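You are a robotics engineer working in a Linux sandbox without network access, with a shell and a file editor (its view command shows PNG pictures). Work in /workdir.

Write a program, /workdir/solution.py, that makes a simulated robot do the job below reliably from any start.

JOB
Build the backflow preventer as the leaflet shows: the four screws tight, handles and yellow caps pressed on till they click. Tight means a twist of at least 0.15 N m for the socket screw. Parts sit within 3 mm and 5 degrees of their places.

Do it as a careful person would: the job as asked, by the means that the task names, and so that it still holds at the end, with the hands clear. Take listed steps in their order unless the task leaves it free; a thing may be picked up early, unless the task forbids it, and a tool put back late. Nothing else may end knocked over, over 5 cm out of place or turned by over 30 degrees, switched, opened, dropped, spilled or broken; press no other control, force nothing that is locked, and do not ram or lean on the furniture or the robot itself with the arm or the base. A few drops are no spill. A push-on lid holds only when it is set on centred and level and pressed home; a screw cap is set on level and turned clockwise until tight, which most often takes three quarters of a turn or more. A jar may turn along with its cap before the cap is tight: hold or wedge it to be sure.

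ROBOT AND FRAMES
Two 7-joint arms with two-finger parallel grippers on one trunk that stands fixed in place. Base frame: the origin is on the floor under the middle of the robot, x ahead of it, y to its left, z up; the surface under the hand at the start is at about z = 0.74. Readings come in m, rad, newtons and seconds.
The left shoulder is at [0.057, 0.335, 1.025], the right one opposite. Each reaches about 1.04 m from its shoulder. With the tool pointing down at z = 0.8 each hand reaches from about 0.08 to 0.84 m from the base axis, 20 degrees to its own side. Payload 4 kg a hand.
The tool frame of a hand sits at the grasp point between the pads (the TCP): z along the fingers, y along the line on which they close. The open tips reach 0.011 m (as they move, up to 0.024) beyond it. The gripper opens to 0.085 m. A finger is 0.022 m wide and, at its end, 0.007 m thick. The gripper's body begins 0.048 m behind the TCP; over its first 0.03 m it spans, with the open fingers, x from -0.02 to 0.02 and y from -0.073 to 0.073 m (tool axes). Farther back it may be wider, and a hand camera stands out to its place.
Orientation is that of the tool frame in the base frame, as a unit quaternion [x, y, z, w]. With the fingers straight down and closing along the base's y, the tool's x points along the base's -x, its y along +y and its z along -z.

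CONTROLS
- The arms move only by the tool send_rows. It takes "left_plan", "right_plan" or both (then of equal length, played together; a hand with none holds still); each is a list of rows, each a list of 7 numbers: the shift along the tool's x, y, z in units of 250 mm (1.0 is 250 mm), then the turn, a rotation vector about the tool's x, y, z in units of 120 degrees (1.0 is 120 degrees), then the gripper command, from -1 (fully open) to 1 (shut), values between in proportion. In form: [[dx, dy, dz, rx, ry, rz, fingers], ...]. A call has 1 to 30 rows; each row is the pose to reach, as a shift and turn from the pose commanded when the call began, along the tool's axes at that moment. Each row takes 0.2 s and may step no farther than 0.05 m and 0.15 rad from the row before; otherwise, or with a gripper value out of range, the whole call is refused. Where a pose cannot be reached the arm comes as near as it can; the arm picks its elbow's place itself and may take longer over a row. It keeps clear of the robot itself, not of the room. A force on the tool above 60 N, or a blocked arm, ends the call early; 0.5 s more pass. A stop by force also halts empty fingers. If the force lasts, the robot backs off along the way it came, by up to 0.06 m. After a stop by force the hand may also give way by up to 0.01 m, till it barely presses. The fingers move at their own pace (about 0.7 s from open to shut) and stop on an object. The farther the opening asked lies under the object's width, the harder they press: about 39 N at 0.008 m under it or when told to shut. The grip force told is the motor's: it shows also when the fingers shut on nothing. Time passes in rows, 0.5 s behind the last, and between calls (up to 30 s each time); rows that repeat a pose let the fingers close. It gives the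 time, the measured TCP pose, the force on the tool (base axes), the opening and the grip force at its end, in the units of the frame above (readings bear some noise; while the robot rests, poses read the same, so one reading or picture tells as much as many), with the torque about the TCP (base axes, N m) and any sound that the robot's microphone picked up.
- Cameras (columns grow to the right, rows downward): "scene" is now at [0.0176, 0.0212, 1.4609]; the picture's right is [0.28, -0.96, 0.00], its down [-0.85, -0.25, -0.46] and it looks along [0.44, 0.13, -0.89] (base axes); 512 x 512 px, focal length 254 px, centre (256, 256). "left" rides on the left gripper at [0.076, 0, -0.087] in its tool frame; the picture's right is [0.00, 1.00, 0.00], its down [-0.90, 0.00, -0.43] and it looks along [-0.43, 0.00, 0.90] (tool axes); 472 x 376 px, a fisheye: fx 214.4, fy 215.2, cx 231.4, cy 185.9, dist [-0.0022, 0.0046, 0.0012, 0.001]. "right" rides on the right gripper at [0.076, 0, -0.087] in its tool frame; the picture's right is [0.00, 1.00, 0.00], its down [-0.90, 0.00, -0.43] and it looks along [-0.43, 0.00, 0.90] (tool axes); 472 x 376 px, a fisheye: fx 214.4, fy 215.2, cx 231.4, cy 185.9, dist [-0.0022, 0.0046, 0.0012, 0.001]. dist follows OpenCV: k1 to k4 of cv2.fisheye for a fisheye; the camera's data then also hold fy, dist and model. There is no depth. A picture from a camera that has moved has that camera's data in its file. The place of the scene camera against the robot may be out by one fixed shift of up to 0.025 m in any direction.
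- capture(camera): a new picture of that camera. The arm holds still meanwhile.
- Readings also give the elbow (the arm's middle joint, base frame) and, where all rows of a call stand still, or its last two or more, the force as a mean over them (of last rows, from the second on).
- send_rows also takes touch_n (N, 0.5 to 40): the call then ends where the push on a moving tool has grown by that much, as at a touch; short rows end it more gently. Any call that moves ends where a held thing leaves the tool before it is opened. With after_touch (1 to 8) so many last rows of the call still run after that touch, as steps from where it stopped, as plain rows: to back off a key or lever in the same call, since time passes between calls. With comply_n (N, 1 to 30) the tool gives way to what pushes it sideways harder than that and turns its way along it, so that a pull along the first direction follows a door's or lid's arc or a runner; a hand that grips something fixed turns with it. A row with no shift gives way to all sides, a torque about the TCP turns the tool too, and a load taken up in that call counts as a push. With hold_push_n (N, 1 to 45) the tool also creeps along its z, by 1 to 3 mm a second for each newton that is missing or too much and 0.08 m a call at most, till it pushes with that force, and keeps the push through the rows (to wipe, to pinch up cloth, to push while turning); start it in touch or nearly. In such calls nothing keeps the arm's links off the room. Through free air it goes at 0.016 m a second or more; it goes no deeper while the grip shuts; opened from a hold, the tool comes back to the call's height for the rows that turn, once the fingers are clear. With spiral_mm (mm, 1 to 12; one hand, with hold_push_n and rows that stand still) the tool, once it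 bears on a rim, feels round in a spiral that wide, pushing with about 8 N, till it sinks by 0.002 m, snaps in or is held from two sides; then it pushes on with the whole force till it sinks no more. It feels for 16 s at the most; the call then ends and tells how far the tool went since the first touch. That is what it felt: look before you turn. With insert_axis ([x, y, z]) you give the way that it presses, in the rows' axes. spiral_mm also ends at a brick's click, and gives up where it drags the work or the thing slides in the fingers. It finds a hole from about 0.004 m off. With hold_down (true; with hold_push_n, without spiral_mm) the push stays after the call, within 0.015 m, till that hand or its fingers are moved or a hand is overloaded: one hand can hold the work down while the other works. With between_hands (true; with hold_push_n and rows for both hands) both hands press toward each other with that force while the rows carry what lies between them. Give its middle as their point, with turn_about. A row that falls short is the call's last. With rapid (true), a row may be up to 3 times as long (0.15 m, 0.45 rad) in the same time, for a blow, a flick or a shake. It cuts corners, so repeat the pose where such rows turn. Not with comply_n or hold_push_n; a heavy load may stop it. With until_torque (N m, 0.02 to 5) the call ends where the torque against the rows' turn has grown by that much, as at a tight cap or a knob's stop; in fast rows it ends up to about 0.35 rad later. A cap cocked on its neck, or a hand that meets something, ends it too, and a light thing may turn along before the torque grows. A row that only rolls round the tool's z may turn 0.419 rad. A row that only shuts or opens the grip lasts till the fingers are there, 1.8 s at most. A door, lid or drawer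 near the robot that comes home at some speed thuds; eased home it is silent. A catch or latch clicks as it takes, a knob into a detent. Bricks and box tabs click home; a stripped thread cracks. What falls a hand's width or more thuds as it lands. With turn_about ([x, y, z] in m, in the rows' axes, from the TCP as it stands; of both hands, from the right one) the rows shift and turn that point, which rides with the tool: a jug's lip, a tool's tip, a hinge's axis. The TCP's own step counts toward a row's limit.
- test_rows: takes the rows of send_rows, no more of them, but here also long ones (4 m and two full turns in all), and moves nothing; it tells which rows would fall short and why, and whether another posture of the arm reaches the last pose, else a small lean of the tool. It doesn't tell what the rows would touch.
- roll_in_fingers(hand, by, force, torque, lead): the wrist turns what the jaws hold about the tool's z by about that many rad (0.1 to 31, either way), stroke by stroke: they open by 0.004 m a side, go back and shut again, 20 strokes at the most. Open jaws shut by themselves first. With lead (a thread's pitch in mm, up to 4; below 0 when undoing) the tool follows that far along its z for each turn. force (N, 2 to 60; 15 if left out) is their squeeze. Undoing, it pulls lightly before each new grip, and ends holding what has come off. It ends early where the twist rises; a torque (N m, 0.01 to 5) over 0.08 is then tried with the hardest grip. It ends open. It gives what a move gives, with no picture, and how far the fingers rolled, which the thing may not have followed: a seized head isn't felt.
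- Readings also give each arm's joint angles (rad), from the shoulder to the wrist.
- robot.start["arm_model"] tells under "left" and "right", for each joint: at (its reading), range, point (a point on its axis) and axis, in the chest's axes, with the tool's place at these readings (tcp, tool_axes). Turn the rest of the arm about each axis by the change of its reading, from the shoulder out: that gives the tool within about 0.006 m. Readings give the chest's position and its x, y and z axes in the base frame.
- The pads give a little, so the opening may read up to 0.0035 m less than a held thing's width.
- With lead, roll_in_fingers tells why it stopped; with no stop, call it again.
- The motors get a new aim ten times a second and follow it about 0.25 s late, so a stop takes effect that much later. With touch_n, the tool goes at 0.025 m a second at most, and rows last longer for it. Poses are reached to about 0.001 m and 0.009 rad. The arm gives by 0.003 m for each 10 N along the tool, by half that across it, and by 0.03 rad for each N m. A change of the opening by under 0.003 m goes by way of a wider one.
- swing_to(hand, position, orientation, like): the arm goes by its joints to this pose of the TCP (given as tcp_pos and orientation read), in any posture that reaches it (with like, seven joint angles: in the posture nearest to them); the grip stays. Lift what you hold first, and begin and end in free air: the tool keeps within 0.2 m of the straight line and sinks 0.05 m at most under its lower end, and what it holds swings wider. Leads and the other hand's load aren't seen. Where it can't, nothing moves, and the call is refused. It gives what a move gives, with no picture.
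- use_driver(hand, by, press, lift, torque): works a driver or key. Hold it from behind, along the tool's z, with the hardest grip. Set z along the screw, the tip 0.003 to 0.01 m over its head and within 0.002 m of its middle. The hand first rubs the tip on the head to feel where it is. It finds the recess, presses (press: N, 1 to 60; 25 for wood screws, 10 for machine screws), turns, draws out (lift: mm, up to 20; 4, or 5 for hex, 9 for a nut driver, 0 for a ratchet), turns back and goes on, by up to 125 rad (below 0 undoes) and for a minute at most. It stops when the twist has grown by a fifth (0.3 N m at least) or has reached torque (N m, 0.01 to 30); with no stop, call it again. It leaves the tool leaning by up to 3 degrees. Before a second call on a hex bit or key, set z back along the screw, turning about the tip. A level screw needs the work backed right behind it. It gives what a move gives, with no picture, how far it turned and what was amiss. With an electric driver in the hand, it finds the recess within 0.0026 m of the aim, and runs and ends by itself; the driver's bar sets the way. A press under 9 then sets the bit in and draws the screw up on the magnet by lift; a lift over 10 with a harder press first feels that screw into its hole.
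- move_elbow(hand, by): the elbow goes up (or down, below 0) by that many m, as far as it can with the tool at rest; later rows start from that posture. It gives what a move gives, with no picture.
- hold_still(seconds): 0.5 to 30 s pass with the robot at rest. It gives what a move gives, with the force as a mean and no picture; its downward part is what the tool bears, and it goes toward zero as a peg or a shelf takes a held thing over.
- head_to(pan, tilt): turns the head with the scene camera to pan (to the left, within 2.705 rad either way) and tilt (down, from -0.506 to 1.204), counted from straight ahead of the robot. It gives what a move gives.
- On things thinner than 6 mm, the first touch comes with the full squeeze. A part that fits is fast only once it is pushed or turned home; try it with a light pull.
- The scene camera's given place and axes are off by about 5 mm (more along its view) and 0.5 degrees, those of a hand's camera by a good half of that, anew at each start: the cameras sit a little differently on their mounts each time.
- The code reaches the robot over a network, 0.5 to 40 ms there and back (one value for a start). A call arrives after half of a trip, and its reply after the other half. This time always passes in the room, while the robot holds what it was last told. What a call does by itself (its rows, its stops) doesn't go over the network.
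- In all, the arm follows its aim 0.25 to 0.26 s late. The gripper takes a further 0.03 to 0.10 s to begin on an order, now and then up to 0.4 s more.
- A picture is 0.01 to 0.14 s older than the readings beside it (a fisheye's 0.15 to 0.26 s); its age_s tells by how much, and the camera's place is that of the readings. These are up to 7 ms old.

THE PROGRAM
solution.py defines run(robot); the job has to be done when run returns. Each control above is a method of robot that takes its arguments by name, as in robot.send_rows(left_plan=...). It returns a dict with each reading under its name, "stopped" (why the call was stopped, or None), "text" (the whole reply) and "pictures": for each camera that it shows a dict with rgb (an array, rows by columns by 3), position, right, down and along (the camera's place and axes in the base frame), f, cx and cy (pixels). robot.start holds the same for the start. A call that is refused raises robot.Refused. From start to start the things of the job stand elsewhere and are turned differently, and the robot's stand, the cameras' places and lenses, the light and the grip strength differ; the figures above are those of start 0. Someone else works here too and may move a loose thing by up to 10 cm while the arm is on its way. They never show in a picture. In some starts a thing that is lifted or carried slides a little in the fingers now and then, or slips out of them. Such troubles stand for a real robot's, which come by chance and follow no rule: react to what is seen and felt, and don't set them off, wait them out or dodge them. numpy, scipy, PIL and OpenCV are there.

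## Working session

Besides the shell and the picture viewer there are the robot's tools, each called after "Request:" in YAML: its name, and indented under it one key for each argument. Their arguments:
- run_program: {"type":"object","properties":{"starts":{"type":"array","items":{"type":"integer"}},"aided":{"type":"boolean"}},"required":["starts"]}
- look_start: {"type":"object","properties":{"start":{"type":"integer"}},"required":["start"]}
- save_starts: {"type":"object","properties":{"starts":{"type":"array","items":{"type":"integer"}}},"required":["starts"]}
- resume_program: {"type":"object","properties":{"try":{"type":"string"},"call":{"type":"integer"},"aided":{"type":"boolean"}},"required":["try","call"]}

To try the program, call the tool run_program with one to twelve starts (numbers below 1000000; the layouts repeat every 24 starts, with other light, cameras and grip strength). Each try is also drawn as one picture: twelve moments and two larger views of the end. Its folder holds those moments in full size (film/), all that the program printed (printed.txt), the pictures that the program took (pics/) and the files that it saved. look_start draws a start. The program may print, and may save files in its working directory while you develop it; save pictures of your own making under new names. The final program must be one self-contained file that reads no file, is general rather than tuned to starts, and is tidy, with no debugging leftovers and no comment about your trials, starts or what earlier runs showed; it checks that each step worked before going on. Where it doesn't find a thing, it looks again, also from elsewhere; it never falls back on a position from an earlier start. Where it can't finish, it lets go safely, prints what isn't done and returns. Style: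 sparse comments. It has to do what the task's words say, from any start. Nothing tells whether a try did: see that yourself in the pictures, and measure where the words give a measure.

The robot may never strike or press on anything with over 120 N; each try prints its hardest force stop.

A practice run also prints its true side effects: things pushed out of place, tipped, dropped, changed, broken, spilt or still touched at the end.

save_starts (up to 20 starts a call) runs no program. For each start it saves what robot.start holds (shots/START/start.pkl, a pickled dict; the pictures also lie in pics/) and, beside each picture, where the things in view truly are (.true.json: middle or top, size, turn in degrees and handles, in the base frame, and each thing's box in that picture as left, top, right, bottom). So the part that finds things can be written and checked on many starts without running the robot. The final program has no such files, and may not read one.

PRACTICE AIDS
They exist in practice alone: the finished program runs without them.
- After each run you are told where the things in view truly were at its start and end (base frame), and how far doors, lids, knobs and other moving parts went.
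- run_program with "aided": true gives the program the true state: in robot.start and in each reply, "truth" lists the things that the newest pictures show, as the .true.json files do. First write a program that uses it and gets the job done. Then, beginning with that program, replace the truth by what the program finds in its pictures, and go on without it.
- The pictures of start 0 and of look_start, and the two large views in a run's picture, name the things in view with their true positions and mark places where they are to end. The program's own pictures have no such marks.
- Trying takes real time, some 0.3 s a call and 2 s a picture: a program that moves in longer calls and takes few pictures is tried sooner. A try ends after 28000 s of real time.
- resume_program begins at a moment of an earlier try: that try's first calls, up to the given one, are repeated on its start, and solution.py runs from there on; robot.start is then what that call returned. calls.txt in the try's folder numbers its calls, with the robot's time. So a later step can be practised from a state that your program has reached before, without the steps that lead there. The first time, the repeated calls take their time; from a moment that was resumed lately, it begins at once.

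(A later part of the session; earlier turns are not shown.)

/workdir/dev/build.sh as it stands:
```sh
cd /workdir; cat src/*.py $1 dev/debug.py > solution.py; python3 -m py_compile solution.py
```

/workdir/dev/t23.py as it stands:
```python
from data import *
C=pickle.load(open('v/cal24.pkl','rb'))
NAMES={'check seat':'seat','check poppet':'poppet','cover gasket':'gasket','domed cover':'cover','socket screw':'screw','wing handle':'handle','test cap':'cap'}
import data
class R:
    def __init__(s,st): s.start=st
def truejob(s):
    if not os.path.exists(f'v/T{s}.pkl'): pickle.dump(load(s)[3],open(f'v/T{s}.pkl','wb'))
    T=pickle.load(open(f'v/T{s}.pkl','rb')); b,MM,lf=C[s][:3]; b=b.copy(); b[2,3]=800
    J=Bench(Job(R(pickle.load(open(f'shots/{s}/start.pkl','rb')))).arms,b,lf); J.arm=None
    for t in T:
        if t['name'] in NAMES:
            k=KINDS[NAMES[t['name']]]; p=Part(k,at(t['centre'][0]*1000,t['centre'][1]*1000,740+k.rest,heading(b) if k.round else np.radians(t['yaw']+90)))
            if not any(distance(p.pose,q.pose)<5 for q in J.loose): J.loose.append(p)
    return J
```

View /workdir/v/a.png

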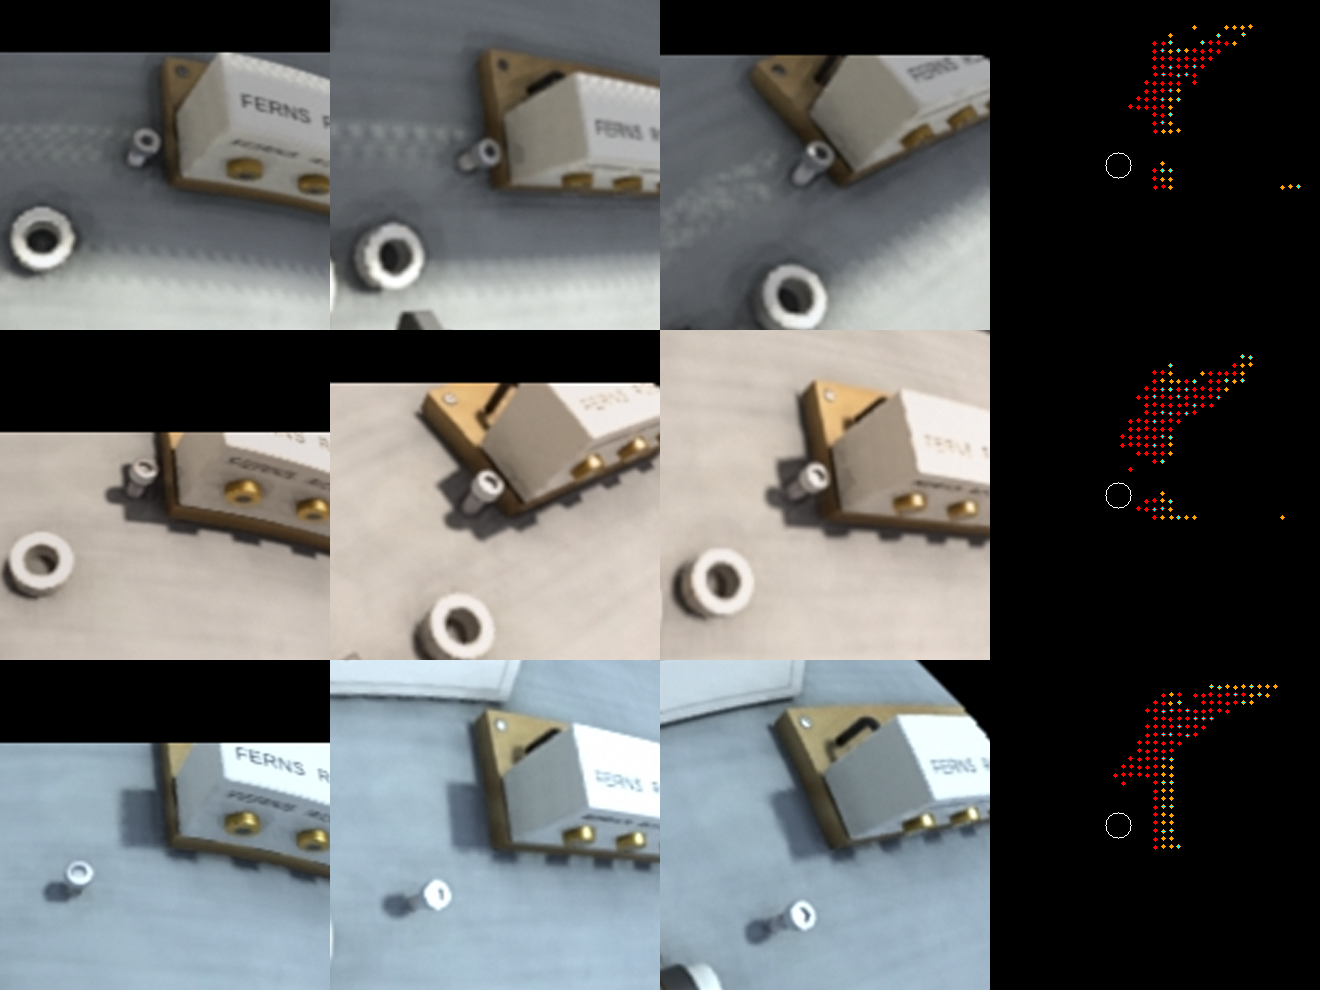

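```bash
cd /workdir && bash dev/build.sh && python3 dev/undef.py; wc -l src/*.py solution.py; ls v; ls runs | tail -5
```

```text
unused local may_be_near 141 there
unused local outline 178 z
unused local errors 401 moved
unused local errors 401 camera
unused local ratchet 647 k
UNDEF top 964 self
UNDEF top 964 points
UNDEF top 964 highest
unused local propose 1078 turns
unused local find_lying 1179 stance
unused local find_lying 1179 turns
unused local clearances 1272 gaps
unused local best_drag 1425 x
unused local best_drag 1425 y
unused local find_exactly 1556 reach
unused local plan 1596 pick
unused local all_ways 1623 good
unused local puts 1670 count
unused local circle 1845 ahead
attr? name [922, 1231, 1901, 2069, 2079]
attr? x [407]
attr? as_rotvec [462, 555]
attr? norm [1001, 85, 156, 511, 348]
attr? clicks [1148, 2089, 1523, 2026, 1697]
attr? kind [1387, 2004, 2078, 1148, 1212]
attr? examined [1921]
attr? part [1998, 2004, 1212, 1231, 2012]
attr? print [2288]
attr? capture [2317, 2323, 506, 1857]
attr? vertices [173]
attr? svd [246]
attr? send_rows [560]
attr? swing_to [664]
attr? default_rng [1160]
attr? uniform [1161]
attr? places [1484, 1479, 1113]
attr? props [1545, 1190]
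attr? grasp [1942, 2182, 1941, 2057, 1400]
attr? width [1966, 2052, 2194, 1357, 1962]
attr? rest [1968, 1613, 898, 1968, 898]
attr? entry [2036, 2035]
attr? as_matrix [489, 1167, 1175]
attr? hold_still [658, 2032]
attr? move_elbow [670]
attr? plain [896, 1628]
attr? leans [899, 1683]
attr? patches [907]
attr? normal [1163, 1165, 1166]
attr? query [1641, 1513, 1520, 1706]
attr? margin [1962, 2184, 2079, 1952]
attr? flush [2301, 2299]
attr? falls [898]
attr? colour [918, 919, 919]
attr? hover [1391, 2047, 2005]
attr? head_to [1856]
attr? format_exc [2315]
attr? weight [1536, 1569, 1569]
attr? leave [1971]
attr? as_quat [665]
unused global _
   204 src/a_geometry.py
    33 src/b_models.py
   173 src/c_vision.py
   277 src/d_arm.py
   567 src/e_finding.py
   202 src/f_planning.py
   824 src/g_job.py
  2326 solution.py
  4606 total
B.pkl
S0.pkl
T0.pkl
T1.pkl
T10.pkl
T11.pkl
T2.pkl
T3.pkl
T4.pkl
T5.pkl
T6.pkl
T7.pkl
T8.pkl
T9.pkl
a.png
a.txt
a0.png
b.png
b.txt
c.png
cal.pkl
cal0.pkl
cal24.pkl
cols.pkl
corr0.npy
d.png
gp.pkl
inhand.pkl
m0.pkl
o1.txt
o2.txt
slide0.pkl
src_020
src_026
src_027
src_028
src_029
src_030
src_031
u1.png
x.pkl
031_start55
031_start56
031_start57
031_start58
031_start59
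```

```bash
cd /workdir && cp -r src v/src_032 && export OMP_NUM_THREADS=1 OPENBLAS_NUM_THREADS=1 && cat dev/t26.py | head -60; (timeout 280 python3 dev/t26.py 3 > /tmp/o3.txt 2>&1 &) ; timeout 280 python3 dev/t26.py 7 2>&1 | tail -20; sleep 5; tail -20 /tmp/o3.txt
```

```text
from t23 import *
for s in map(int,sys.argv[1:]):
    J=truejob(s); t1=time.time(); line='%d n%d'%(s,len(J.loose))
    for part,place,plan in J.early_moves():
        line+=' E:%s %s%.0f'%(part.kind.name,plan.arm and plan.arm.side[0],plan.cost)+'D'*(place is None); part.pose=place if place is not None else shifted(part.pose,(plan.release-plan.grasp)[:3,3])
    line+=' %.0fs'%(time.time()-t1)
    for kind in KINDS.values():
        line+=' |'+kind.name[:2]
        for k in range(9):
            if not J.open_places(kind): break
            try: part,place,plan=J.plan(kind,J.arm)
            except Failed as e: line+=' FAIL%s'%[(inverse(J.body)@p.pose)[:2,3].round() for p in J.loose if p.kind is kind]; break
            line+=' %s%.0f/%.0f'%(plan.arm.side[0],plan.cost,math.acos(min(1,-plan.grasp[2,2]))/0.15)+'w'*(kind.name=='handle' and plan.width>30); J.arm=plan.arm
            if place is None: line+='D'; part.pose=shifted(part.pose,(plan.release-plan.grasp)[:3,3])
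            elif place[2,3]<741: line+='R'; part.pose=place
            else: J.loose.remove(part); part.pose=place; J.fitted.append(part)
    print(line,'%.0fs'%(time.time()-t1),flush=True)
7 n15 3s |se l4/0 l3/0 |po l0/0 l0/0 |ga l7/0 |co r3/1 |sc r0/0 l1/0 l0/0 l1/1 |ha l0/0 l2/1 |ca l0/0 l0/0 l0/0 23s
```

```bash
cd /workdir && sleep 20; cat /tmp/o3.txt
```

```text
3 n15 4s |se r4/0 r4/0 |po r0/0 l1/0 |ga l7/0 |co r2/0 |sc r0/0 r0/0 l1/0 l1/0 |ha l1/0 l9/0w |ca l0/0 l1/0 l1/0 28s
```

Request:
run_program:
  starts: [60,61,62,63,64,65,66,67,68,69,70,71]

```text
start 60: the program ran to its end; ended at 1218 s after 571 calls; force stops 0; side effects: none; picture: runs/032_start60/film.png
truly, at the start (base frame, m): check seat middle [0.697, 0.148, 0.75], turned -41.0 degrees; check poppet middle [0.529, 0.211, 0.756], turned -100.0 degrees; check seat middle [0.412, -0.18, 0.75], turned 176.0 degrees; check poppet middle [0.563, 0.033, 0.756], turned 71.0 degrees; cover gasket middle [0.547, 0.336, 0.759], turned -94.0 degrees; domed cover middle [0.425, 0.29, 0.756], turned -90.0 degrees; socket screw middle [0.388, 0.065, 0.756], turned -152.0 degrees; socket screw middle [0.439, -0.003, 0.756], turned -146.0 degrees; socket screw middle [0.382, -0.074, 0.756], turned -43.0 degrees; socket screw middle [0.385, -0.005, 0.756], turned -11.0 degrees; wing handle middle [0.464, 0.107, 0.749], turned -115.0 degrees; wing handle middle [0.541, 0.145, 0.749], turned -123.0 degrees; test cap middle [0.465, -0.044, 0.748], turned 0.0 degrees; test cap middle [0.484, 0.227, 0.748], turned 88.0 degrees; test cap middle [0.606, -0.023, 0.748], turned 136.0 degrees; yellow plug middle [0.561, -0.21, 0.747], turned -90.0 degrees
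truly, at the end (base frame, m): cover gasket middle [0.645, 0.089, 0.801], turned 91.0 degrees; domed cover middle [0.645, 0.09, 0.819], turned -90.0 degrees; socket screw middle [0.663, 0.148, 0.808], turned -57.0 degrees; socket screw middle [0.663, 0.032, 0.808], turned -136.0 degrees; socket screw middle [0.627, 0.148, 0.808], turned -32.0 degrees; socket screw middle [0.627, 0.032, 0.808], turned -51.0 degrees; wing handle middle [0.645, -0.04, 0.807], turned -90.0 degrees; wing handle middle [0.645, 0.22, 0.807], turned 91.0 degrees; test cap middle [0.645, 0.18, 0.805], turned -46.0 degrees; test cap middle [0.645, 0.0, 0.805], turned 16.0 degrees; test cap middle [0.595, 0.09, 0.805], turned 137.0 degrees; green drip tube middle [0.462, -0.418, 0.744]; blue plug middle [0.562, -0.486, 0.747], turned -90.0 degrees; green plug middle [0.561, -0.442, 0.747], turned -90.0 degrees; green plug middle [0.561, -0.394, 0.747], turned -90.0 degrees; red drip tube middle [0.462, -0.326, 0.744]

start 61: the program ran to its end; ended at 1520 s after 669 calls; force stops 0; side effects: none; picture: runs/032_start61/film.png
truly, at the start (base frame, m): check seat middle [0.392, -0.124, 0.75], turned -107.0 degrees; check poppet middle [0.417, 0.044, 0.756], turned 163.0 degrees; check seat middle [0.491, 0.033, 0.75], turned 77.0 degrees; check poppet middle [0.364, 0.078, 0.756], turned -90.0 degrees; cover gasket middle [0.511, 0.278, 0.759], turned -91.0 degrees; domed cover middle [0.376, 0.271, 0.756], turned -95.0 degrees; socket screw middle [0.458, 0.176, 0.756], turned 156.0 degrees; socket screw middle [0.512, 0.143, 0.756], turned 19.0 degrees; socket screw middle [0.5, 0.095, 0.756], turned 132.0 degrees; socket screw middle [0.467, -0.024, 0.756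], turned 23.0 degrees; wing handle middle [0.563, -0.186, 0.749], turned 15.0 degrees; wing handle middle [0.415, 0.125, 0.749], turned -90.0 degrees; test cap middle [0.347, -0.055, 0.748], turned 162.0 degrees; test cap middle [0.403, -0.031, 0.748], turned -159.0 degrees; test cap middle [0.434, -0.205, 0.748], turned -143.0 degrees; tee hex key middle [0.637, 0.302, 0.808], turned 2.0 degrees
truly, at the end (base frame, m): cover gasket middle [0.595, 0.039, 0.801], turned -90.0 degrees; domed cover middle [0.595, 0.04, 0.819], turned -89.0 degrees; socket screw middle [0.577, -0.018, 0.808], turned 170.0 degrees; socket screw middle [0.613, -0.018, 0.808], turned 72.0 degrees; socket screw middle [0.577, 0.098, 0.808], turned 121.0 degrees; wing handle middle [0.595, -0.09, 0.807], turned 90.0 degrees; wing handle middle [0.595, 0.17, 0.807], turned -90.0 degrees; test cap middle [0.595, -0.05, 0.805], turned -116.0 degrees; test cap middle [0.545, 0.04, 0.805], turned -128.0 degrees; blue plug middle [0.512, -0.536, 0.747], turned -90.0 degrees; green drip tube middle [0.412, -0.468, 0.744]; green plug middle [0.511, -0.492, 0.747], turned -90.0 degrees; green plug middle [0.511, -0.444, 0.747], turned -90.0 degrees; red drip tube middle [0.412, -0.376, 0.744]; red plug middle [0.511, -0.4, 0.747], turned -90.0 degrees; red plug middle [0.511, -0.352, 0.747], turned -90.0 degrees

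start 62: the program ran to its end; ended at 1378 s after 615 calls; force stops 0; side effects: none; picture: runs/032_start62/film.png
truly, at the start (base frame, m): check seat middle [0.33, -0.229, 0.75], turned -175.0 degrees; check poppet middle [0.634, -0.095, 0.756], turned -23.0 degrees; check seat middle [0.552, -0.048, 0.75], turned 42.0 degrees; check poppet middle [0.352, -0.092, 0.756], turned 69.0 degrees; cover gasket middle [0.434, 0.142, 0.759], turned -125.0 degrees; domed cover middle [0.412, 0.02, 0.756], turned -5.0 degrees; socket screw middle [0.354, -0.18, 0.756], turned 108.0 degrees; socket screw middle [0.425, -0.043, 0.756], turned -53.0 degrees; socket screw middle [0.526, -0.16, 0.756], turned -113.0 degrees; socket screw middle [0.542, 0.05, 0.756], turned 107.0 degrees; wing handle middle [0.548, 0.093, 0.749], turned 154.0 degrees; wing handle middle [0.549, -0.261, 0.749], turned -4.0 degrees; test cap middle [0.313, 0.138, 0.748], turned -123.0 degrees; test cap middle [0.397, -0.25, 0.748], turned 149.0 degrees; test cap middle [0.502, -0.061, 0.748], turned -64.0 degrees; tee hex key middle [0.6, 0.224, 0.808], turned 9.0 degrees
truly, at the end (base frame, m): cover gasket middle [0.595, -0.009, 0.801], turned -90.0 degrees; domed cover middle [0.595, -0.01, 0.819], turned 90.0 degrees; socket screw middle [0.613, -0.068, 0.808], turned 126.0 degrees; socket screw middle [0.577, 0.048, 0.808], turned 9.0 degrees; socket screw middle [0.577, -0.068, 0.808], turned 161.0 degrees; wing handle middle [0.595, 0.12, 0.807], turned -89.0 degrees; wing handle middle [0.595, -0.14, 0.807], turned 91.0 degrees; test cap middle [0.545, -0.01, 0.805], turned 179.0 degrees; test cap middle [0.595, -0.1, 0.805], turned 124.0 degrees;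 test cap middle [0.595, 0.08, 0.805], turned -12.0 degrees; green drip tube middle [0.413, -0.518, 0.744]; blue plug middle [0.512, -0.586, 0.747], turned -90.0 degrees; green plug middle [0.512, -0.542, 0.747], turned -90.0 degrees; green plug middle [0.512, -0.494, 0.747], turned -90.0 degrees; red drip tube middle [0.413, -0.426, 0.744]; red plug middle [0.512, -0.45, 0.747], turned -90.0 degrees

start 63: the program ran to its end; ended at 1202 s after 568 calls; force stops 0; side effects: none; picture: runs/032_start63/film.png
truly, at the start (base frame, m): check seat middle [0.347, -0.128, 0.75], turned 134.0 degrees; check poppet middle [0.281, -0.17, 0.756], turned 14.0 degrees; check seat middle [0.327, -0.067, 0.75], turned 94.0 degrees; check poppet middle [0.376, 0.112, 0.756], turned 174.0 degrees; cover gasket middle [0.421, 0.225, 0.759], turned -120.0 degrees; domed cover middle [0.293, 0.152, 0.756], turned -92.0 degrees; socket screw middle [0.259, -0.093, 0.756], turned -50.0 degrees; socket screw middle [0.397, 0.046, 0.756], turned -141.0 degrees; socket screw middle [0.449, 0.084, 0.756], turned 58.0 degrees; socket screw middle [0.454, 0.011, 0.756], turned -83.0 degrees; wing handle middle [0.291, -0.232, 0.749], turned 84.0 degrees; wing handle middle [0.378, -0.266, 0.749], turned 79.0 degrees; test cap middle [0.41, -0.038, 0.748], turned 178.0 degrees; test cap middle [0.348, -0.187, 0.748], turned -53.0 degrees; test cap middle [0.292, 0.029, 0.748], turned 45.0 degrees; tee hex key middle [0.581, 0.2, 0.808], turned -5.0 degrees
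truly, at the end (base frame, m): cover gasket middle [0.545, -0.01, 0.801], turned -90.0 degrees; domed cover middle [0.545, -0.009, 0.819], turned -89.0 degrees; socket screw middle [0.563, -0.068, 0.808], turned -23.0 degrees; socket screw middle [0.527, -0.068, 0.808], turned 54.0 degrees; socket screw middle [0.527, 0.048, 0.808], turned -15.0 degrees; wing handle middle [0.545, 0.12, 0.807], turned 90.0 degrees; wing handle middle [0.545, -0.14, 0.807], turned 90.0 degrees; test cap middle [0.495, -0.01, 0.805], turned -144.0 degrees; test cap middle [0.545, -0.1, 0.805], turned 0.0 degrees; blue plug middle [0.462, -0.586, 0.747], turned -90.0 degrees; green plug middle [0.461, -0.542, 0.747], turned -90.0 degrees; green drip tube middle [0.362, -0.518, 0.744]; green plug middle [0.461, -0.494, 0.747], turned -90.0 degrees; red plug middle [0.461, -0.45, 0.747], turned -90.0 degrees; red drip tube middle [0.362, -0.426, 0.744]; red plug middle [0.461, -0.402, 0.747], turned -90.0 degrees

start 64: the program ran to its end; ended at 1458 s after 668 calls; force stops 0; side effects: none; picture: runs/032_start64/film.png
truly, at the start (base frame, m): check seat middle [0.374, 0.134, 0.75], turned 52.0 degrees; check poppet middle [0.677, 0.254, 0.756], turned 78.0 degrees; check seat middle [0.404, -0.125, 0.75], turned -179.0 degrees; check poppet middle [0.543, 0.108, 0.756], turned 13.0 degrees; cover gasket middle [0.503, 0.346, 0.759], turned -79.0 degrees; domed cover middle [0.403, 0.322, 0.756], turned -86.0 degrees; socket screw middle [0.59, -0.124, 0.756], turned -17.0 degrees; socket screw middle [0.525, 0.196, 0.756], turned -167.0 degrees; socket screw middle [0.542, 0.066, 0.756], turned -80.0 degrees; socket screw middle [0.39, 0.074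, 0.756], turned 27.0 degrees; wing handle middle [0.447, 0.044, 0.749], turned 36.0 degrees; wing handle middle [0.457, 0.19, 0.749], turned -71.0 degrees; test cap middle [0.591, 0.222, 0.748], turned -180.0 degrees; test cap middle [0.577, 0.056, 0.748], turned 125.0 degrees; test cap middle [0.455, 0.121, 0.748], turned -144.0 degrees; tee hex key middle [0.704, 0.39, 0.808], turned 6.0 degrees
truly, at the end (base frame, m): cover gasket middle [0.644, 0.14, 0.801], turned -90.0 degrees; domed cover middle [0.645, 0.14, 0.819], turned -90.0 degrees; socket screw middle [0.627, 0.198, 0.808], turned -79.0 degrees; socket screw middle [0.627, 0.082, 0.808], turned 132.0 degrees; socket screw middle [0.663, 0.082, 0.808], turned 35.0 degrees; wing handle middle [0.645, 0.27, 0.807], turned -90.0 degrees; wing handle middle [0.645, 0.01, 0.807], turned -91.0 degrees; test cap middle [0.645, 0.05, 0.805], turned 102.0 degrees; test cap middle [0.645, 0.23, 0.805], turned 34.0 degrees; test cap middle [0.595, 0.14, 0.805], turned -114.0 degrees; blue plug middle [0.562, -0.436, 0.747], turned -90.0 degrees; green drip tube middle [0.463, -0.368, 0.744]; green plug middle [0.562, -0.392, 0.747], turned -90.0 degrees; gasket rest middle [0.503, 0.346, 0.749], turned -79.0 degrees; rubber patch middle [0.435, -0.845, 0.748], turned -90.0 degrees; green plug middle [0.562, -0.344, 0.747], turned -90.0 degrees

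start 65: the program ran to its end; ended at 1620 s after 700 calls; force stops 0; side effects: none; picture: runs/032_start65/film.png
truly, at the start (base frame, m): check seat middle [0.489, 0.301, 0.75], turned 66.0 degrees; check poppet middle [0.306, -0.073, 0.756], turned 73.0 degrees; check seat middle [0.366, -0.105, 0.75], turned 67.0 degrees; check poppet middle [0.488, -0.075, 0.756], turned 178.0 degrees; cover gasket middle [0.417, 0.235, 0.759], turned -92.0 degrees; domed cover middle [0.296, 0.297, 0.756], turned 134.0 degrees; socket screw middle [0.302, 0.042, 0.756], turned 114.0 degrees; socket screw middle [0.406, 0.133, 0.756], turned 50.0 degrees; socket screw middle [0.365, -0.162, 0.756], turned 75.0 degrees; socket screw middle [0.306, -0.283, 0.756], turned -178.0 degrees; wing handle middle [0.387, 0.031, 0.749], turned 3.0 degrees; wing handle middle [0.483, 0.087, 0.749], turned -30.0 degrees; test cap middle [0.416, 0.07, 0.748], turned -143.0 degrees; test cap middle [0.553, -0.179, 0.748], turned -66.0 degrees; test cap middle [0.342, 0.188, 0.748], turned 132.0 degrees; tee hex key middle [0.578, 0.351, 0.808], turned 11.0 degrees
truly, at the end (base frame, m): cover gasket middle [0.545, 0.09, 0.801], turned -90.0 degrees; domed cover middle [0.545, 0.09, 0.819], turned 90.0 degrees; socket screw middle [0.527, 0.148, 0.808], turned 150.0 degrees; socket screw middle [0.527, 0.032, 0.808], turned 52.0 degrees; socket screw middle [0.563, 0.032, 0.808], turned 168.0 degrees; wing handle middle [0.545, -0.04, 0.807], turned -92.0 degrees; wing handle middle [0.545, 0.22, 0.807], turned -91.0 degrees; test cap middle [0.495, 0.09, 0.805], turned -21.0 degrees; test cap middle [0.545, 0.0, 0.805], turned 163.0 degrees; blue plug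 middle [0.462, -0.486, 0.747], turned -90.0 degrees; green plug middle [0.462, -0.442, 0.747], turned -90.0 degrees; green drip tube middle [0.363, -0.418, 0.744]; green plug middle [0.462, -0.394, 0.747], turned -90.0 degrees; tee hex key middle [0.577, 0.351, 0.808], turned 11.0 degrees; red plug middle [0.462, -0.35, 0.747], turned -90.0 degrees; red drip tube middle [0.363, -0.326, 0.744]

start 66: the program ran to its end; ended at 1268 s after 587 calls; force stops 0; side effects: none; picture: runs/032_start66/film.png
truly, at the start (base frame, m): check seat middle [0.383, 0.033, 0.75], turned -178.0 degrees; check poppet middle [0.644, 0.179, 0.756], turned 149.0 degrees; check seat middle [0.39, -0.048, 0.75], turned -48.0 degrees; check poppet middle [0.539, -0.015, 0.756], turned -63.0 degrees; cover gasket middle [0.503, 0.309, 0.759], turned -81.0 degrees; domed cover middle [0.376, 0.283, 0.756], turned -102.0 degrees; socket screw middle [0.419, 0.082, 0.756], turned 57.0 degrees; socket screw middle [0.334, -0.081, 0.756], turned 39.0 degrees; socket screw middle [0.456, 0.164, 0.756], turned 92.0 degrees; wing handle middle [0.534, 0.046, 0.749], turned -135.0 degrees; wing handle middle [0.35, 0.153, 0.749], turned 87.0 degrees; test cap middle [0.528, 0.103, 0.748], turned -44.0 degrees; test cap middle [0.576, -0.149, 0.748], turned -2.0 degrees; test cap middle [0.406, -0.147, 0.748], turned -41.0 degrees; tee hex key middle [0.613, 0.313, 0.808], turned -11.0 degrees; screw block middle [0.48, -0.095, 0.753], turned -90.0 degrees
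truly, at the end (base frame, m): cover gasket middle [0.596, 0.091, 0.801], turned -90.0 degrees; domed cover middle [0.594, 0.091, 0.819], turned -89.0 degrees; socket screw middle [0.577, 0.032, 0.808], turned 59.0 degrees; socket screw middle [0.577, 0.148, 0.808], turned 51.0 degrees; socket screw middle [0.613, 0.032, 0.808], turned 142.0 degrees; wing handle middle [0.595, 0.22, 0.807], turned 90.0 degrees; wing handle middle [0.595, -0.04, 0.807], turned 90.0 degrees; test cap middle [0.545, 0.09, 0.805], turned 43.0 degrees; test cap middle [0.595, 0.0, 0.805], turned 5.0 degrees; blue plug middle [0.512, -0.486, 0.747], turned -90.0 degrees; green drip tube middle [0.413, -0.418, 0.744]; green plug middle [0.512, -0.442, 0.747], turned -90.0 degrees; green plug middle [0.512, -0.394, 0.747], turned -90.0 degrees; red plug middle [0.512, -0.35, 0.747], turned -90.0 degrees; red drip tube middle [0.413, -0.326, 0.744]; tee hex key middle [0.613, 0.313, 0.808], turned -11.0 degrees

start 67: the program ran to its end; ended at 1616 s after 666 calls; force stops 0; side effects: none; picture: runs/032_start67/film.png
truly, at the start (base frame, m): check seat middle [0.336, -0.201, 0.75], turned 83.0 degrees; check poppet middle [0.543, 0.161, 0.756], turned 6.0 degrees; check seat middle [0.389, -0.132, 0.75], turned 145.0 degrees; check poppet middle [0.476, -0.014, 0.756], turned 75.0 degrees; cover gasket middle [0.472, 0.253, 0.759], turned -91.0 degrees; domed cover middle [0.373, 0.25, 0.756], turned 109.0 degrees; socket screw middle [0.334, -0.093, 0.756], turned 137.0 degrees; socket screw middle [0.371, -0.062, 0.756], turned -21.0 degrees; socket screw middle [0.472, 0.049, 0.756], turned 76.0 degrees; socket screw middle [0.538, -0.16, 0.756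], turned -150.0 degrees; wing handle middle [0.381, 0.052, 0.749], turned -109.0 degrees; wing handle middle [0.396, -0.2, 0.749], turned 141.0 degrees; test cap middle [0.347, 0.11, 0.748], turned -77.0 degrees; test cap middle [0.492, 0.107, 0.748], turned -136.0 degrees; test cap middle [0.568, -0.024, 0.748], turned 91.0 degrees; gasket rest middle [0.472, 0.253, 0.749], turned -91.0 degrees
truly, at the end (base frame, m): cover gasket middle [0.595, 0.04, 0.801], turned -90.0 degrees; domed cover middle [0.594, 0.04, 0.819], turned 90.0 degrees; socket screw middle [0.577, 0.098, 0.808], turned 22.0 degrees; socket screw middle [0.613, -0.018, 0.808], turned 127.0 degrees; socket screw middle [0.577, -0.018, 0.808], turned -119.0 degrees; wing handle middle [0.595, 0.17, 0.807], turned -89.0 degrees; wing handle middle [0.595, -0.09, 0.807], turned 90.0 degrees; test cap middle [0.545, 0.04, 0.805], turned -144.0 degrees; test cap middle [0.595, -0.05, 0.805], turned 164.0 degrees; test cap middle [0.595, 0.13, 0.805], turned 152.0 degrees; blue plug middle [0.512, -0.536, 0.747], turned -90.0 degrees; green drip tube middle [0.413, -0.468, 0.744]; green plug middle [0.512, -0.492, 0.747], turned -90.0 degrees; green plug middle [0.512, -0.444, 0.747], turned -90.0 degrees; red drip tube middle [0.413, -0.376, 0.744]; red plug middle [0.512, -0.4, 0.747], turned -90.0 degrees

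start 68: the program ran to its end; ended at 1475 s after 671 calls; force stops 0; side effects: none; picture: runs/032_start68/film.png
truly, at the start (base frame, m): check seat middle [0.386, -0.063, 0.75], turned 75.0 degrees; check poppet middle [0.568, 0.159, 0.756], turned 100.0 degrees; check seat middle [0.346, 0.251, 0.75], turned -2.0 degrees; check poppet middle [0.444, -0.094, 0.756], turned -95.0 degrees; cover gasket middle [0.526, 0.293, 0.759], turned -89.0 degrees; domed cover middle [0.439, 0.312, 0.756], turned -98.0 degrees; socket screw middle [0.596, 0.03, 0.756], turned 107.0 degrees; socket screw middle [0.551, 0.102, 0.756], turned -81.0 degrees; socket screw middle [0.624, -0.181, 0.756], turned -28.0 degrees; socket screw middle [0.668, -0.115, 0.756], turned 163.0 degrees; wing handle middle [0.46, 0.073, 0.749], turned 63.0 degrees; wing handle middle [0.375, 0.068, 0.749], turned 69.0 degrees; test cap middle [0.643, -0.147, 0.748], turned 175.0 degrees; tee hex key middle [0.642, 0.308, 0.808], turned 8.0 degrees; gasket rest middle [0.526, 0.293, 0.749], turned -89.0 degrees; key block middle [0.642, 0.308, 0.761], turned 8.0 degrees
truly, at the end (base frame, m): cover gasket middle [0.645, 0.09, 0.801], turned -90.0 degrees; domed cover middle [0.645, 0.09, 0.819], turned 90.0 degrees; socket screw middle [0.627, 0.148, 0.808], turned 64.0 degrees; socket screw middle [0.627, 0.032, 0.808], turned 20.0 degrees; socket screw middle [0.663, 0.032, 0.808], turned -49.0 degrees; wing handle middle [0.645, -0.04, 0.807], turned 90.0 degrees; wing handle middle [0.645, 0.22, 0.807], turned 89.0 degrees; test cap middle [0.645, 0.0, 0.805], turned -111.0 degrees; test cap middle [0.645, 0.18, 0.805], turned 54.0 degrees; test cap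 middle [0.595, 0.09, 0.805], turned -36.0 degrees; green drip tube middle [0.463, -0.418, 0.744]; blue plug middle [0.562, -0.486, 0.747], turned -90.0 degrees; green plug middle [0.562, -0.442, 0.747], turned -90.0 degrees; green plug middle [0.562, -0.394, 0.747], turned -90.0 degrees; red drip tube middle [0.463, -0.326, 0.744]; red plug middle [0.562, -0.35, 0.747], turned -90.0 degrees

start 69: the program ran to its end; ended at 1283 s after 590 calls; force stops 0; side effects: none; picture: runs/032_start69/film.png
truly, at the start (base frame, m): check seat middle [0.321, 0.111, 0.75], turned 175.0 degrees; check poppet middle [0.356, 0.03, 0.756], turned 68.0 degrees; check seat middle [0.454, 0.086, 0.75], turned -167.0 degrees; check poppet middle [0.385, -0.022, 0.756], turned 157.0 degrees; cover gasket middle [0.441, 0.274, 0.759], turned -100.0 degrees; domed cover middle [0.271, 0.225, 0.756], turned 70.0 degrees; socket screw middle [0.311, -0.032, 0.756], turned -165.0 degrees; socket screw middle [0.401, 0.076, 0.756], turned 21.0 degrees; socket screw middle [0.42, 0.128, 0.756], turned -174.0 degrees; socket screw middle [0.28, -0.181, 0.756], turned -99.0 degrees; wing handle middle [0.256, 0.082, 0.749], turned -140.0 degrees; wing handle middle [0.55, -0.065, 0.749], turned -57.0 degrees; test cap middle [0.237, 0.019, 0.748], turned -76.0 degrees; test cap middle [0.465, 0.151, 0.748], turned 152.0 degrees; test cap middle [0.271, -0.091, 0.748], turned -71.0 degrees; tee hex key middle [0.577, 0.249, 0.808], turned -22.0 degrees
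truly, at the end (base frame, m): cover gasket middle [0.494, 0.041, 0.801], turned -89.0 degrees; domed cover middle [0.495, 0.041, 0.819], turned 90.0 degrees; socket screw middle [0.477, -0.018, 0.808], turned -145.0 degrees; socket screw middle [0.477, 0.098, 0.808], turned -111.0 degrees; socket screw middle [0.513, -0.018, 0.808], turned -68.0 degrees; wing handle middle [0.495, 0.17, 0.807], turned -91.0 degrees; wing handle middle [0.495, -0.09, 0.807], turned 91.0 degrees; test cap middle [0.495, 0.13, 0.805], turned -53.0 degrees; test cap middle [0.495, -0.05, 0.805], turned -124.0 degrees; test cap middle [0.445, 0.04, 0.805], turned -11.0 degrees; blue plug middle [0.412, -0.536, 0.747], turned -90.0 degrees; green plug middle [0.411, -0.492, 0.747], turned -90.0 degrees; green plug middle [0.411, -0.444, 0.747], turned -90.0 degrees; green drip tube middle [0.312, -0.468, 0.744]; red plug middle [0.411, -0.4, 0.747], turned -90.0 degrees; red drip tube middle [0.312, -0.376, 0.744]

start 70: the program ran to its end; ended at 1173 s after 519 calls; force stops 0; side effects: none; picture: runs/032_start70/film.png
truly, at the start (base frame, m): check seat middle [0.529, 0.137, 0.75], turned 146.0 degrees; check poppet middle [0.792, 0.104, 0.756], turned -175.0 degrees; check seat middle [0.601, 0.085, 0.75], turned -9.0 degrees; check poppet middle [0.699, 0.053, 0.756], turned -40.0 degrees; cover gasket middle [0.439, 0.216, 0.759], turned -41.0 degrees; domed cover middle [0.392, 0.133, 0.756], turned -46.0 degrees; socket screw middle [0.543, 0.064, 0.756], turned -124.0 degrees; socket screw middle [0.594, 0.147, 0.756], turned 154.0 degrees; socket screw middle [0.693, -0.123, 0.756], turned -109.0 degrees; socket screw middle [0.71, -0.181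, 0.756], turned 178.0 degrees; wing handle middle [0.611, -0.07, 0.749], turned 17.0 degrees; wing handle middle [0.484, -0.01, 0.749], turned 125.0 degrees; test cap middle [0.389, 0.049, 0.748], turned -123.0 degrees; test cap middle [0.682, -0.207, 0.748], turned 172.0 degrees; test cap middle [0.596, -0.001, 0.748], turned 53.0 degrees; tee hex key middle [0.534, 0.403, 0.808], turned 44.0 degrees
truly, at the end (base frame, m): cover gasket middle [0.675, 0.166, 0.801], turned -45.0 degrees; domed cover middle [0.675, 0.166, 0.819], turned -45.0 degrees; socket screw middle [0.622, 0.194, 0.808], turned -96.0 degrees; socket screw middle [0.647, 0.22, 0.808], turned 100.0 degrees; socket screw middle [0.729, 0.138, 0.808], turned -101.0 degrees; socket screw middle [0.704, 0.112, 0.808], turned -176.0 degrees; wing handle middle [0.767, 0.074, 0.807], turned -45.0 degrees; wing handle middle [0.583, 0.258, 0.807], turned 136.0 degrees; test cap middle [0.612, 0.23, 0.805], turned -122.0 degrees; test cap middle [0.64, 0.131, 0.805], turned -160.0 degrees; test cap middle [0.739, 0.103, 0.805], turned 36.0 degrees; tee hex key middle [0.534, 0.403, 0.808], turned 44.0 degrees; key block middle [0.534, 0.403, 0.761], turned 44.0 degrees; gasket rest middle [0.439, 0.216, 0.749], turned -41.0 degrees

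start 71: the program ran to its end; ended at 1319 s after 570 calls; force stops 0; side effects: none; picture: runs/032_start71/film.png
truly, at the start (base frame, m): check seat middle [0.628, -0.135, 0.75], turned 92.0 degrees; check poppet middle [0.629, 0.027, 0.756], turned 150.0 degrees; check seat middle [0.527, 0.175, 0.75], turned 57.0 degrees; check poppet middle [0.65, 0.102, 0.756], turned -91.0 degrees; cover gasket middle [0.42, 0.219, 0.759], turned -52.0 degrees; domed cover middle [0.364, 0.146, 0.756], turned -44.0 degrees; socket screw middle [0.534, 0.074, 0.756], turned -38.0 degrees; socket screw middle [0.591, -0.087, 0.756], turned -29.0 degrees; wing handle middle [0.874, -0.01, 0.749], turned 32.0 degrees; wing handle middle [0.663, -0.057, 0.749], turned -48.0 degrees; test cap middle [0.452, 0.032, 0.748], turned 65.0 degrees; test cap middle [0.533, 0.024, 0.748], turned -115.0 degrees; tee hex key middle [0.491, 0.361, 0.808], turned 53.0 degrees; gasket rest middle [0.42, 0.219, 0.749], turned -52.0 degrees; key block middle [0.491, 0.361, 0.761], turned 53.0 degrees
truly, at the end (base frame, m): cover gasket middle [0.676, 0.166, 0.801], turned -45.0 degrees; domed cover middle [0.675, 0.166, 0.819], turned -45.0 degrees; socket screw middle [0.704, 0.112, 0.808], turned 150.0 degrees; socket screw middle [0.622, 0.194, 0.808], turned -14.0 degrees; socket screw middle [0.647, 0.22, 0.808], turned -24.0 degrees; wing handle middle [0.767, 0.074, 0.807], turned 136.0 degrees; wing handle middle [0.583, 0.258, 0.807], turned -45.0 degrees; test cap middle [0.612, 0.23, 0.805], turned 55.0 degrees; test cap middle [0.64, 0.131, 0.805], turned -49.0 degrees; test cap middle [0.739, 0.103, 0.805], turned -130.0 degrees; tee hex key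 middle [0.491, 0.361, 0.808], turned 53.0 degrees; key block middle [0.491, 0.361, 0.761], turned 53.0 degrees; gasket rest middle [0.42, 0.219, 0.749], turned -52.0 degrees
```

```bash
cd /workdir; for s in $(seq 60 71); do echo "== $s: $(cat runs/032_start$s/printed.txt | tail -3 | cut -c1-200)"; grep -E "TROUBLE|SLID|KEY|contact|by hand" runs/032_start$s/log.txt | cut -c1-150; done
```

```text
== 60: 
 970.8 #418    by hand True None
 985.9 #429    by hand True None
1000.1 #438    by hand True None
1018.4 #449    by hand True None
== 61: 
 169.9 #85 TROUBLE the seat slipped out of the fingers @407
 569.8 #281 TROUBLE the screw slipped out of the fingers @1233
1257.6 #511    by hand True None
1275.0 #522    by hand True None
1291.2 #532    by hand True None
1311.3 #544    by hand True None
== 62: 
1117.0 #456    by hand True None
1133.6 #466    by hand True None
1147.7 #477    by hand True None
1159.7 #486    by hand True None
== 63: 
 965.4 #417    by hand True None
 978.9 #427    by hand True None
 996.5 #439    by hand True None
1012.5 #452    by hand True None
== 64: 
 177.6 #83 TROUBLE the fingers missed the seat @461
1152.4 #481    by hand False None
1152.4 #481 KEY left cost 0.0 tilt 0.00 @2251
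== 65: 
 134.5 #62 TROUBLE the fingers missed the seat @434
1188.3 #475    by hand False None
1188.3 #475 KEY left cost 0.0 tilt 0.00 @2311
== 66: 
 968.2 #415    by hand True None
 984.9 #425    by hand True None
1010.2 #442    by hand True None
1045.4 #462    by hand True None
== 67: 
 228.4 #115 TROUBLE the poppet is not where it was @552
1214.2 #468    by hand True None
1233.2 #478    by hand True None
1254.7 #492    by hand True None
1290.2 #512    by hand True None
== 68: 
1078.2 #441    by hand True None
1110.5 #460    by hand True None
1144.6 #479    by hand False None
1144.6 #479 KEY left cost 0.7 tilt 0.15 @2294
== 69: 
 996.0 #422    by hand True None
1009.6 #432    by hand True None
1026.9 #446    by hand True None
1043.6 #459    by hand True None
== 70: 
 931.0 #373    by hand True None
 944.4 #382    by hand True None
 958.7 #392    by hand True None
 975.8 #402    by hand True None
== 71: 
 938.3 #377    by hand True None
 954.5 #386    by hand True None
 970.1 #397    by hand True None
 987.8 #409    by hand True None
```

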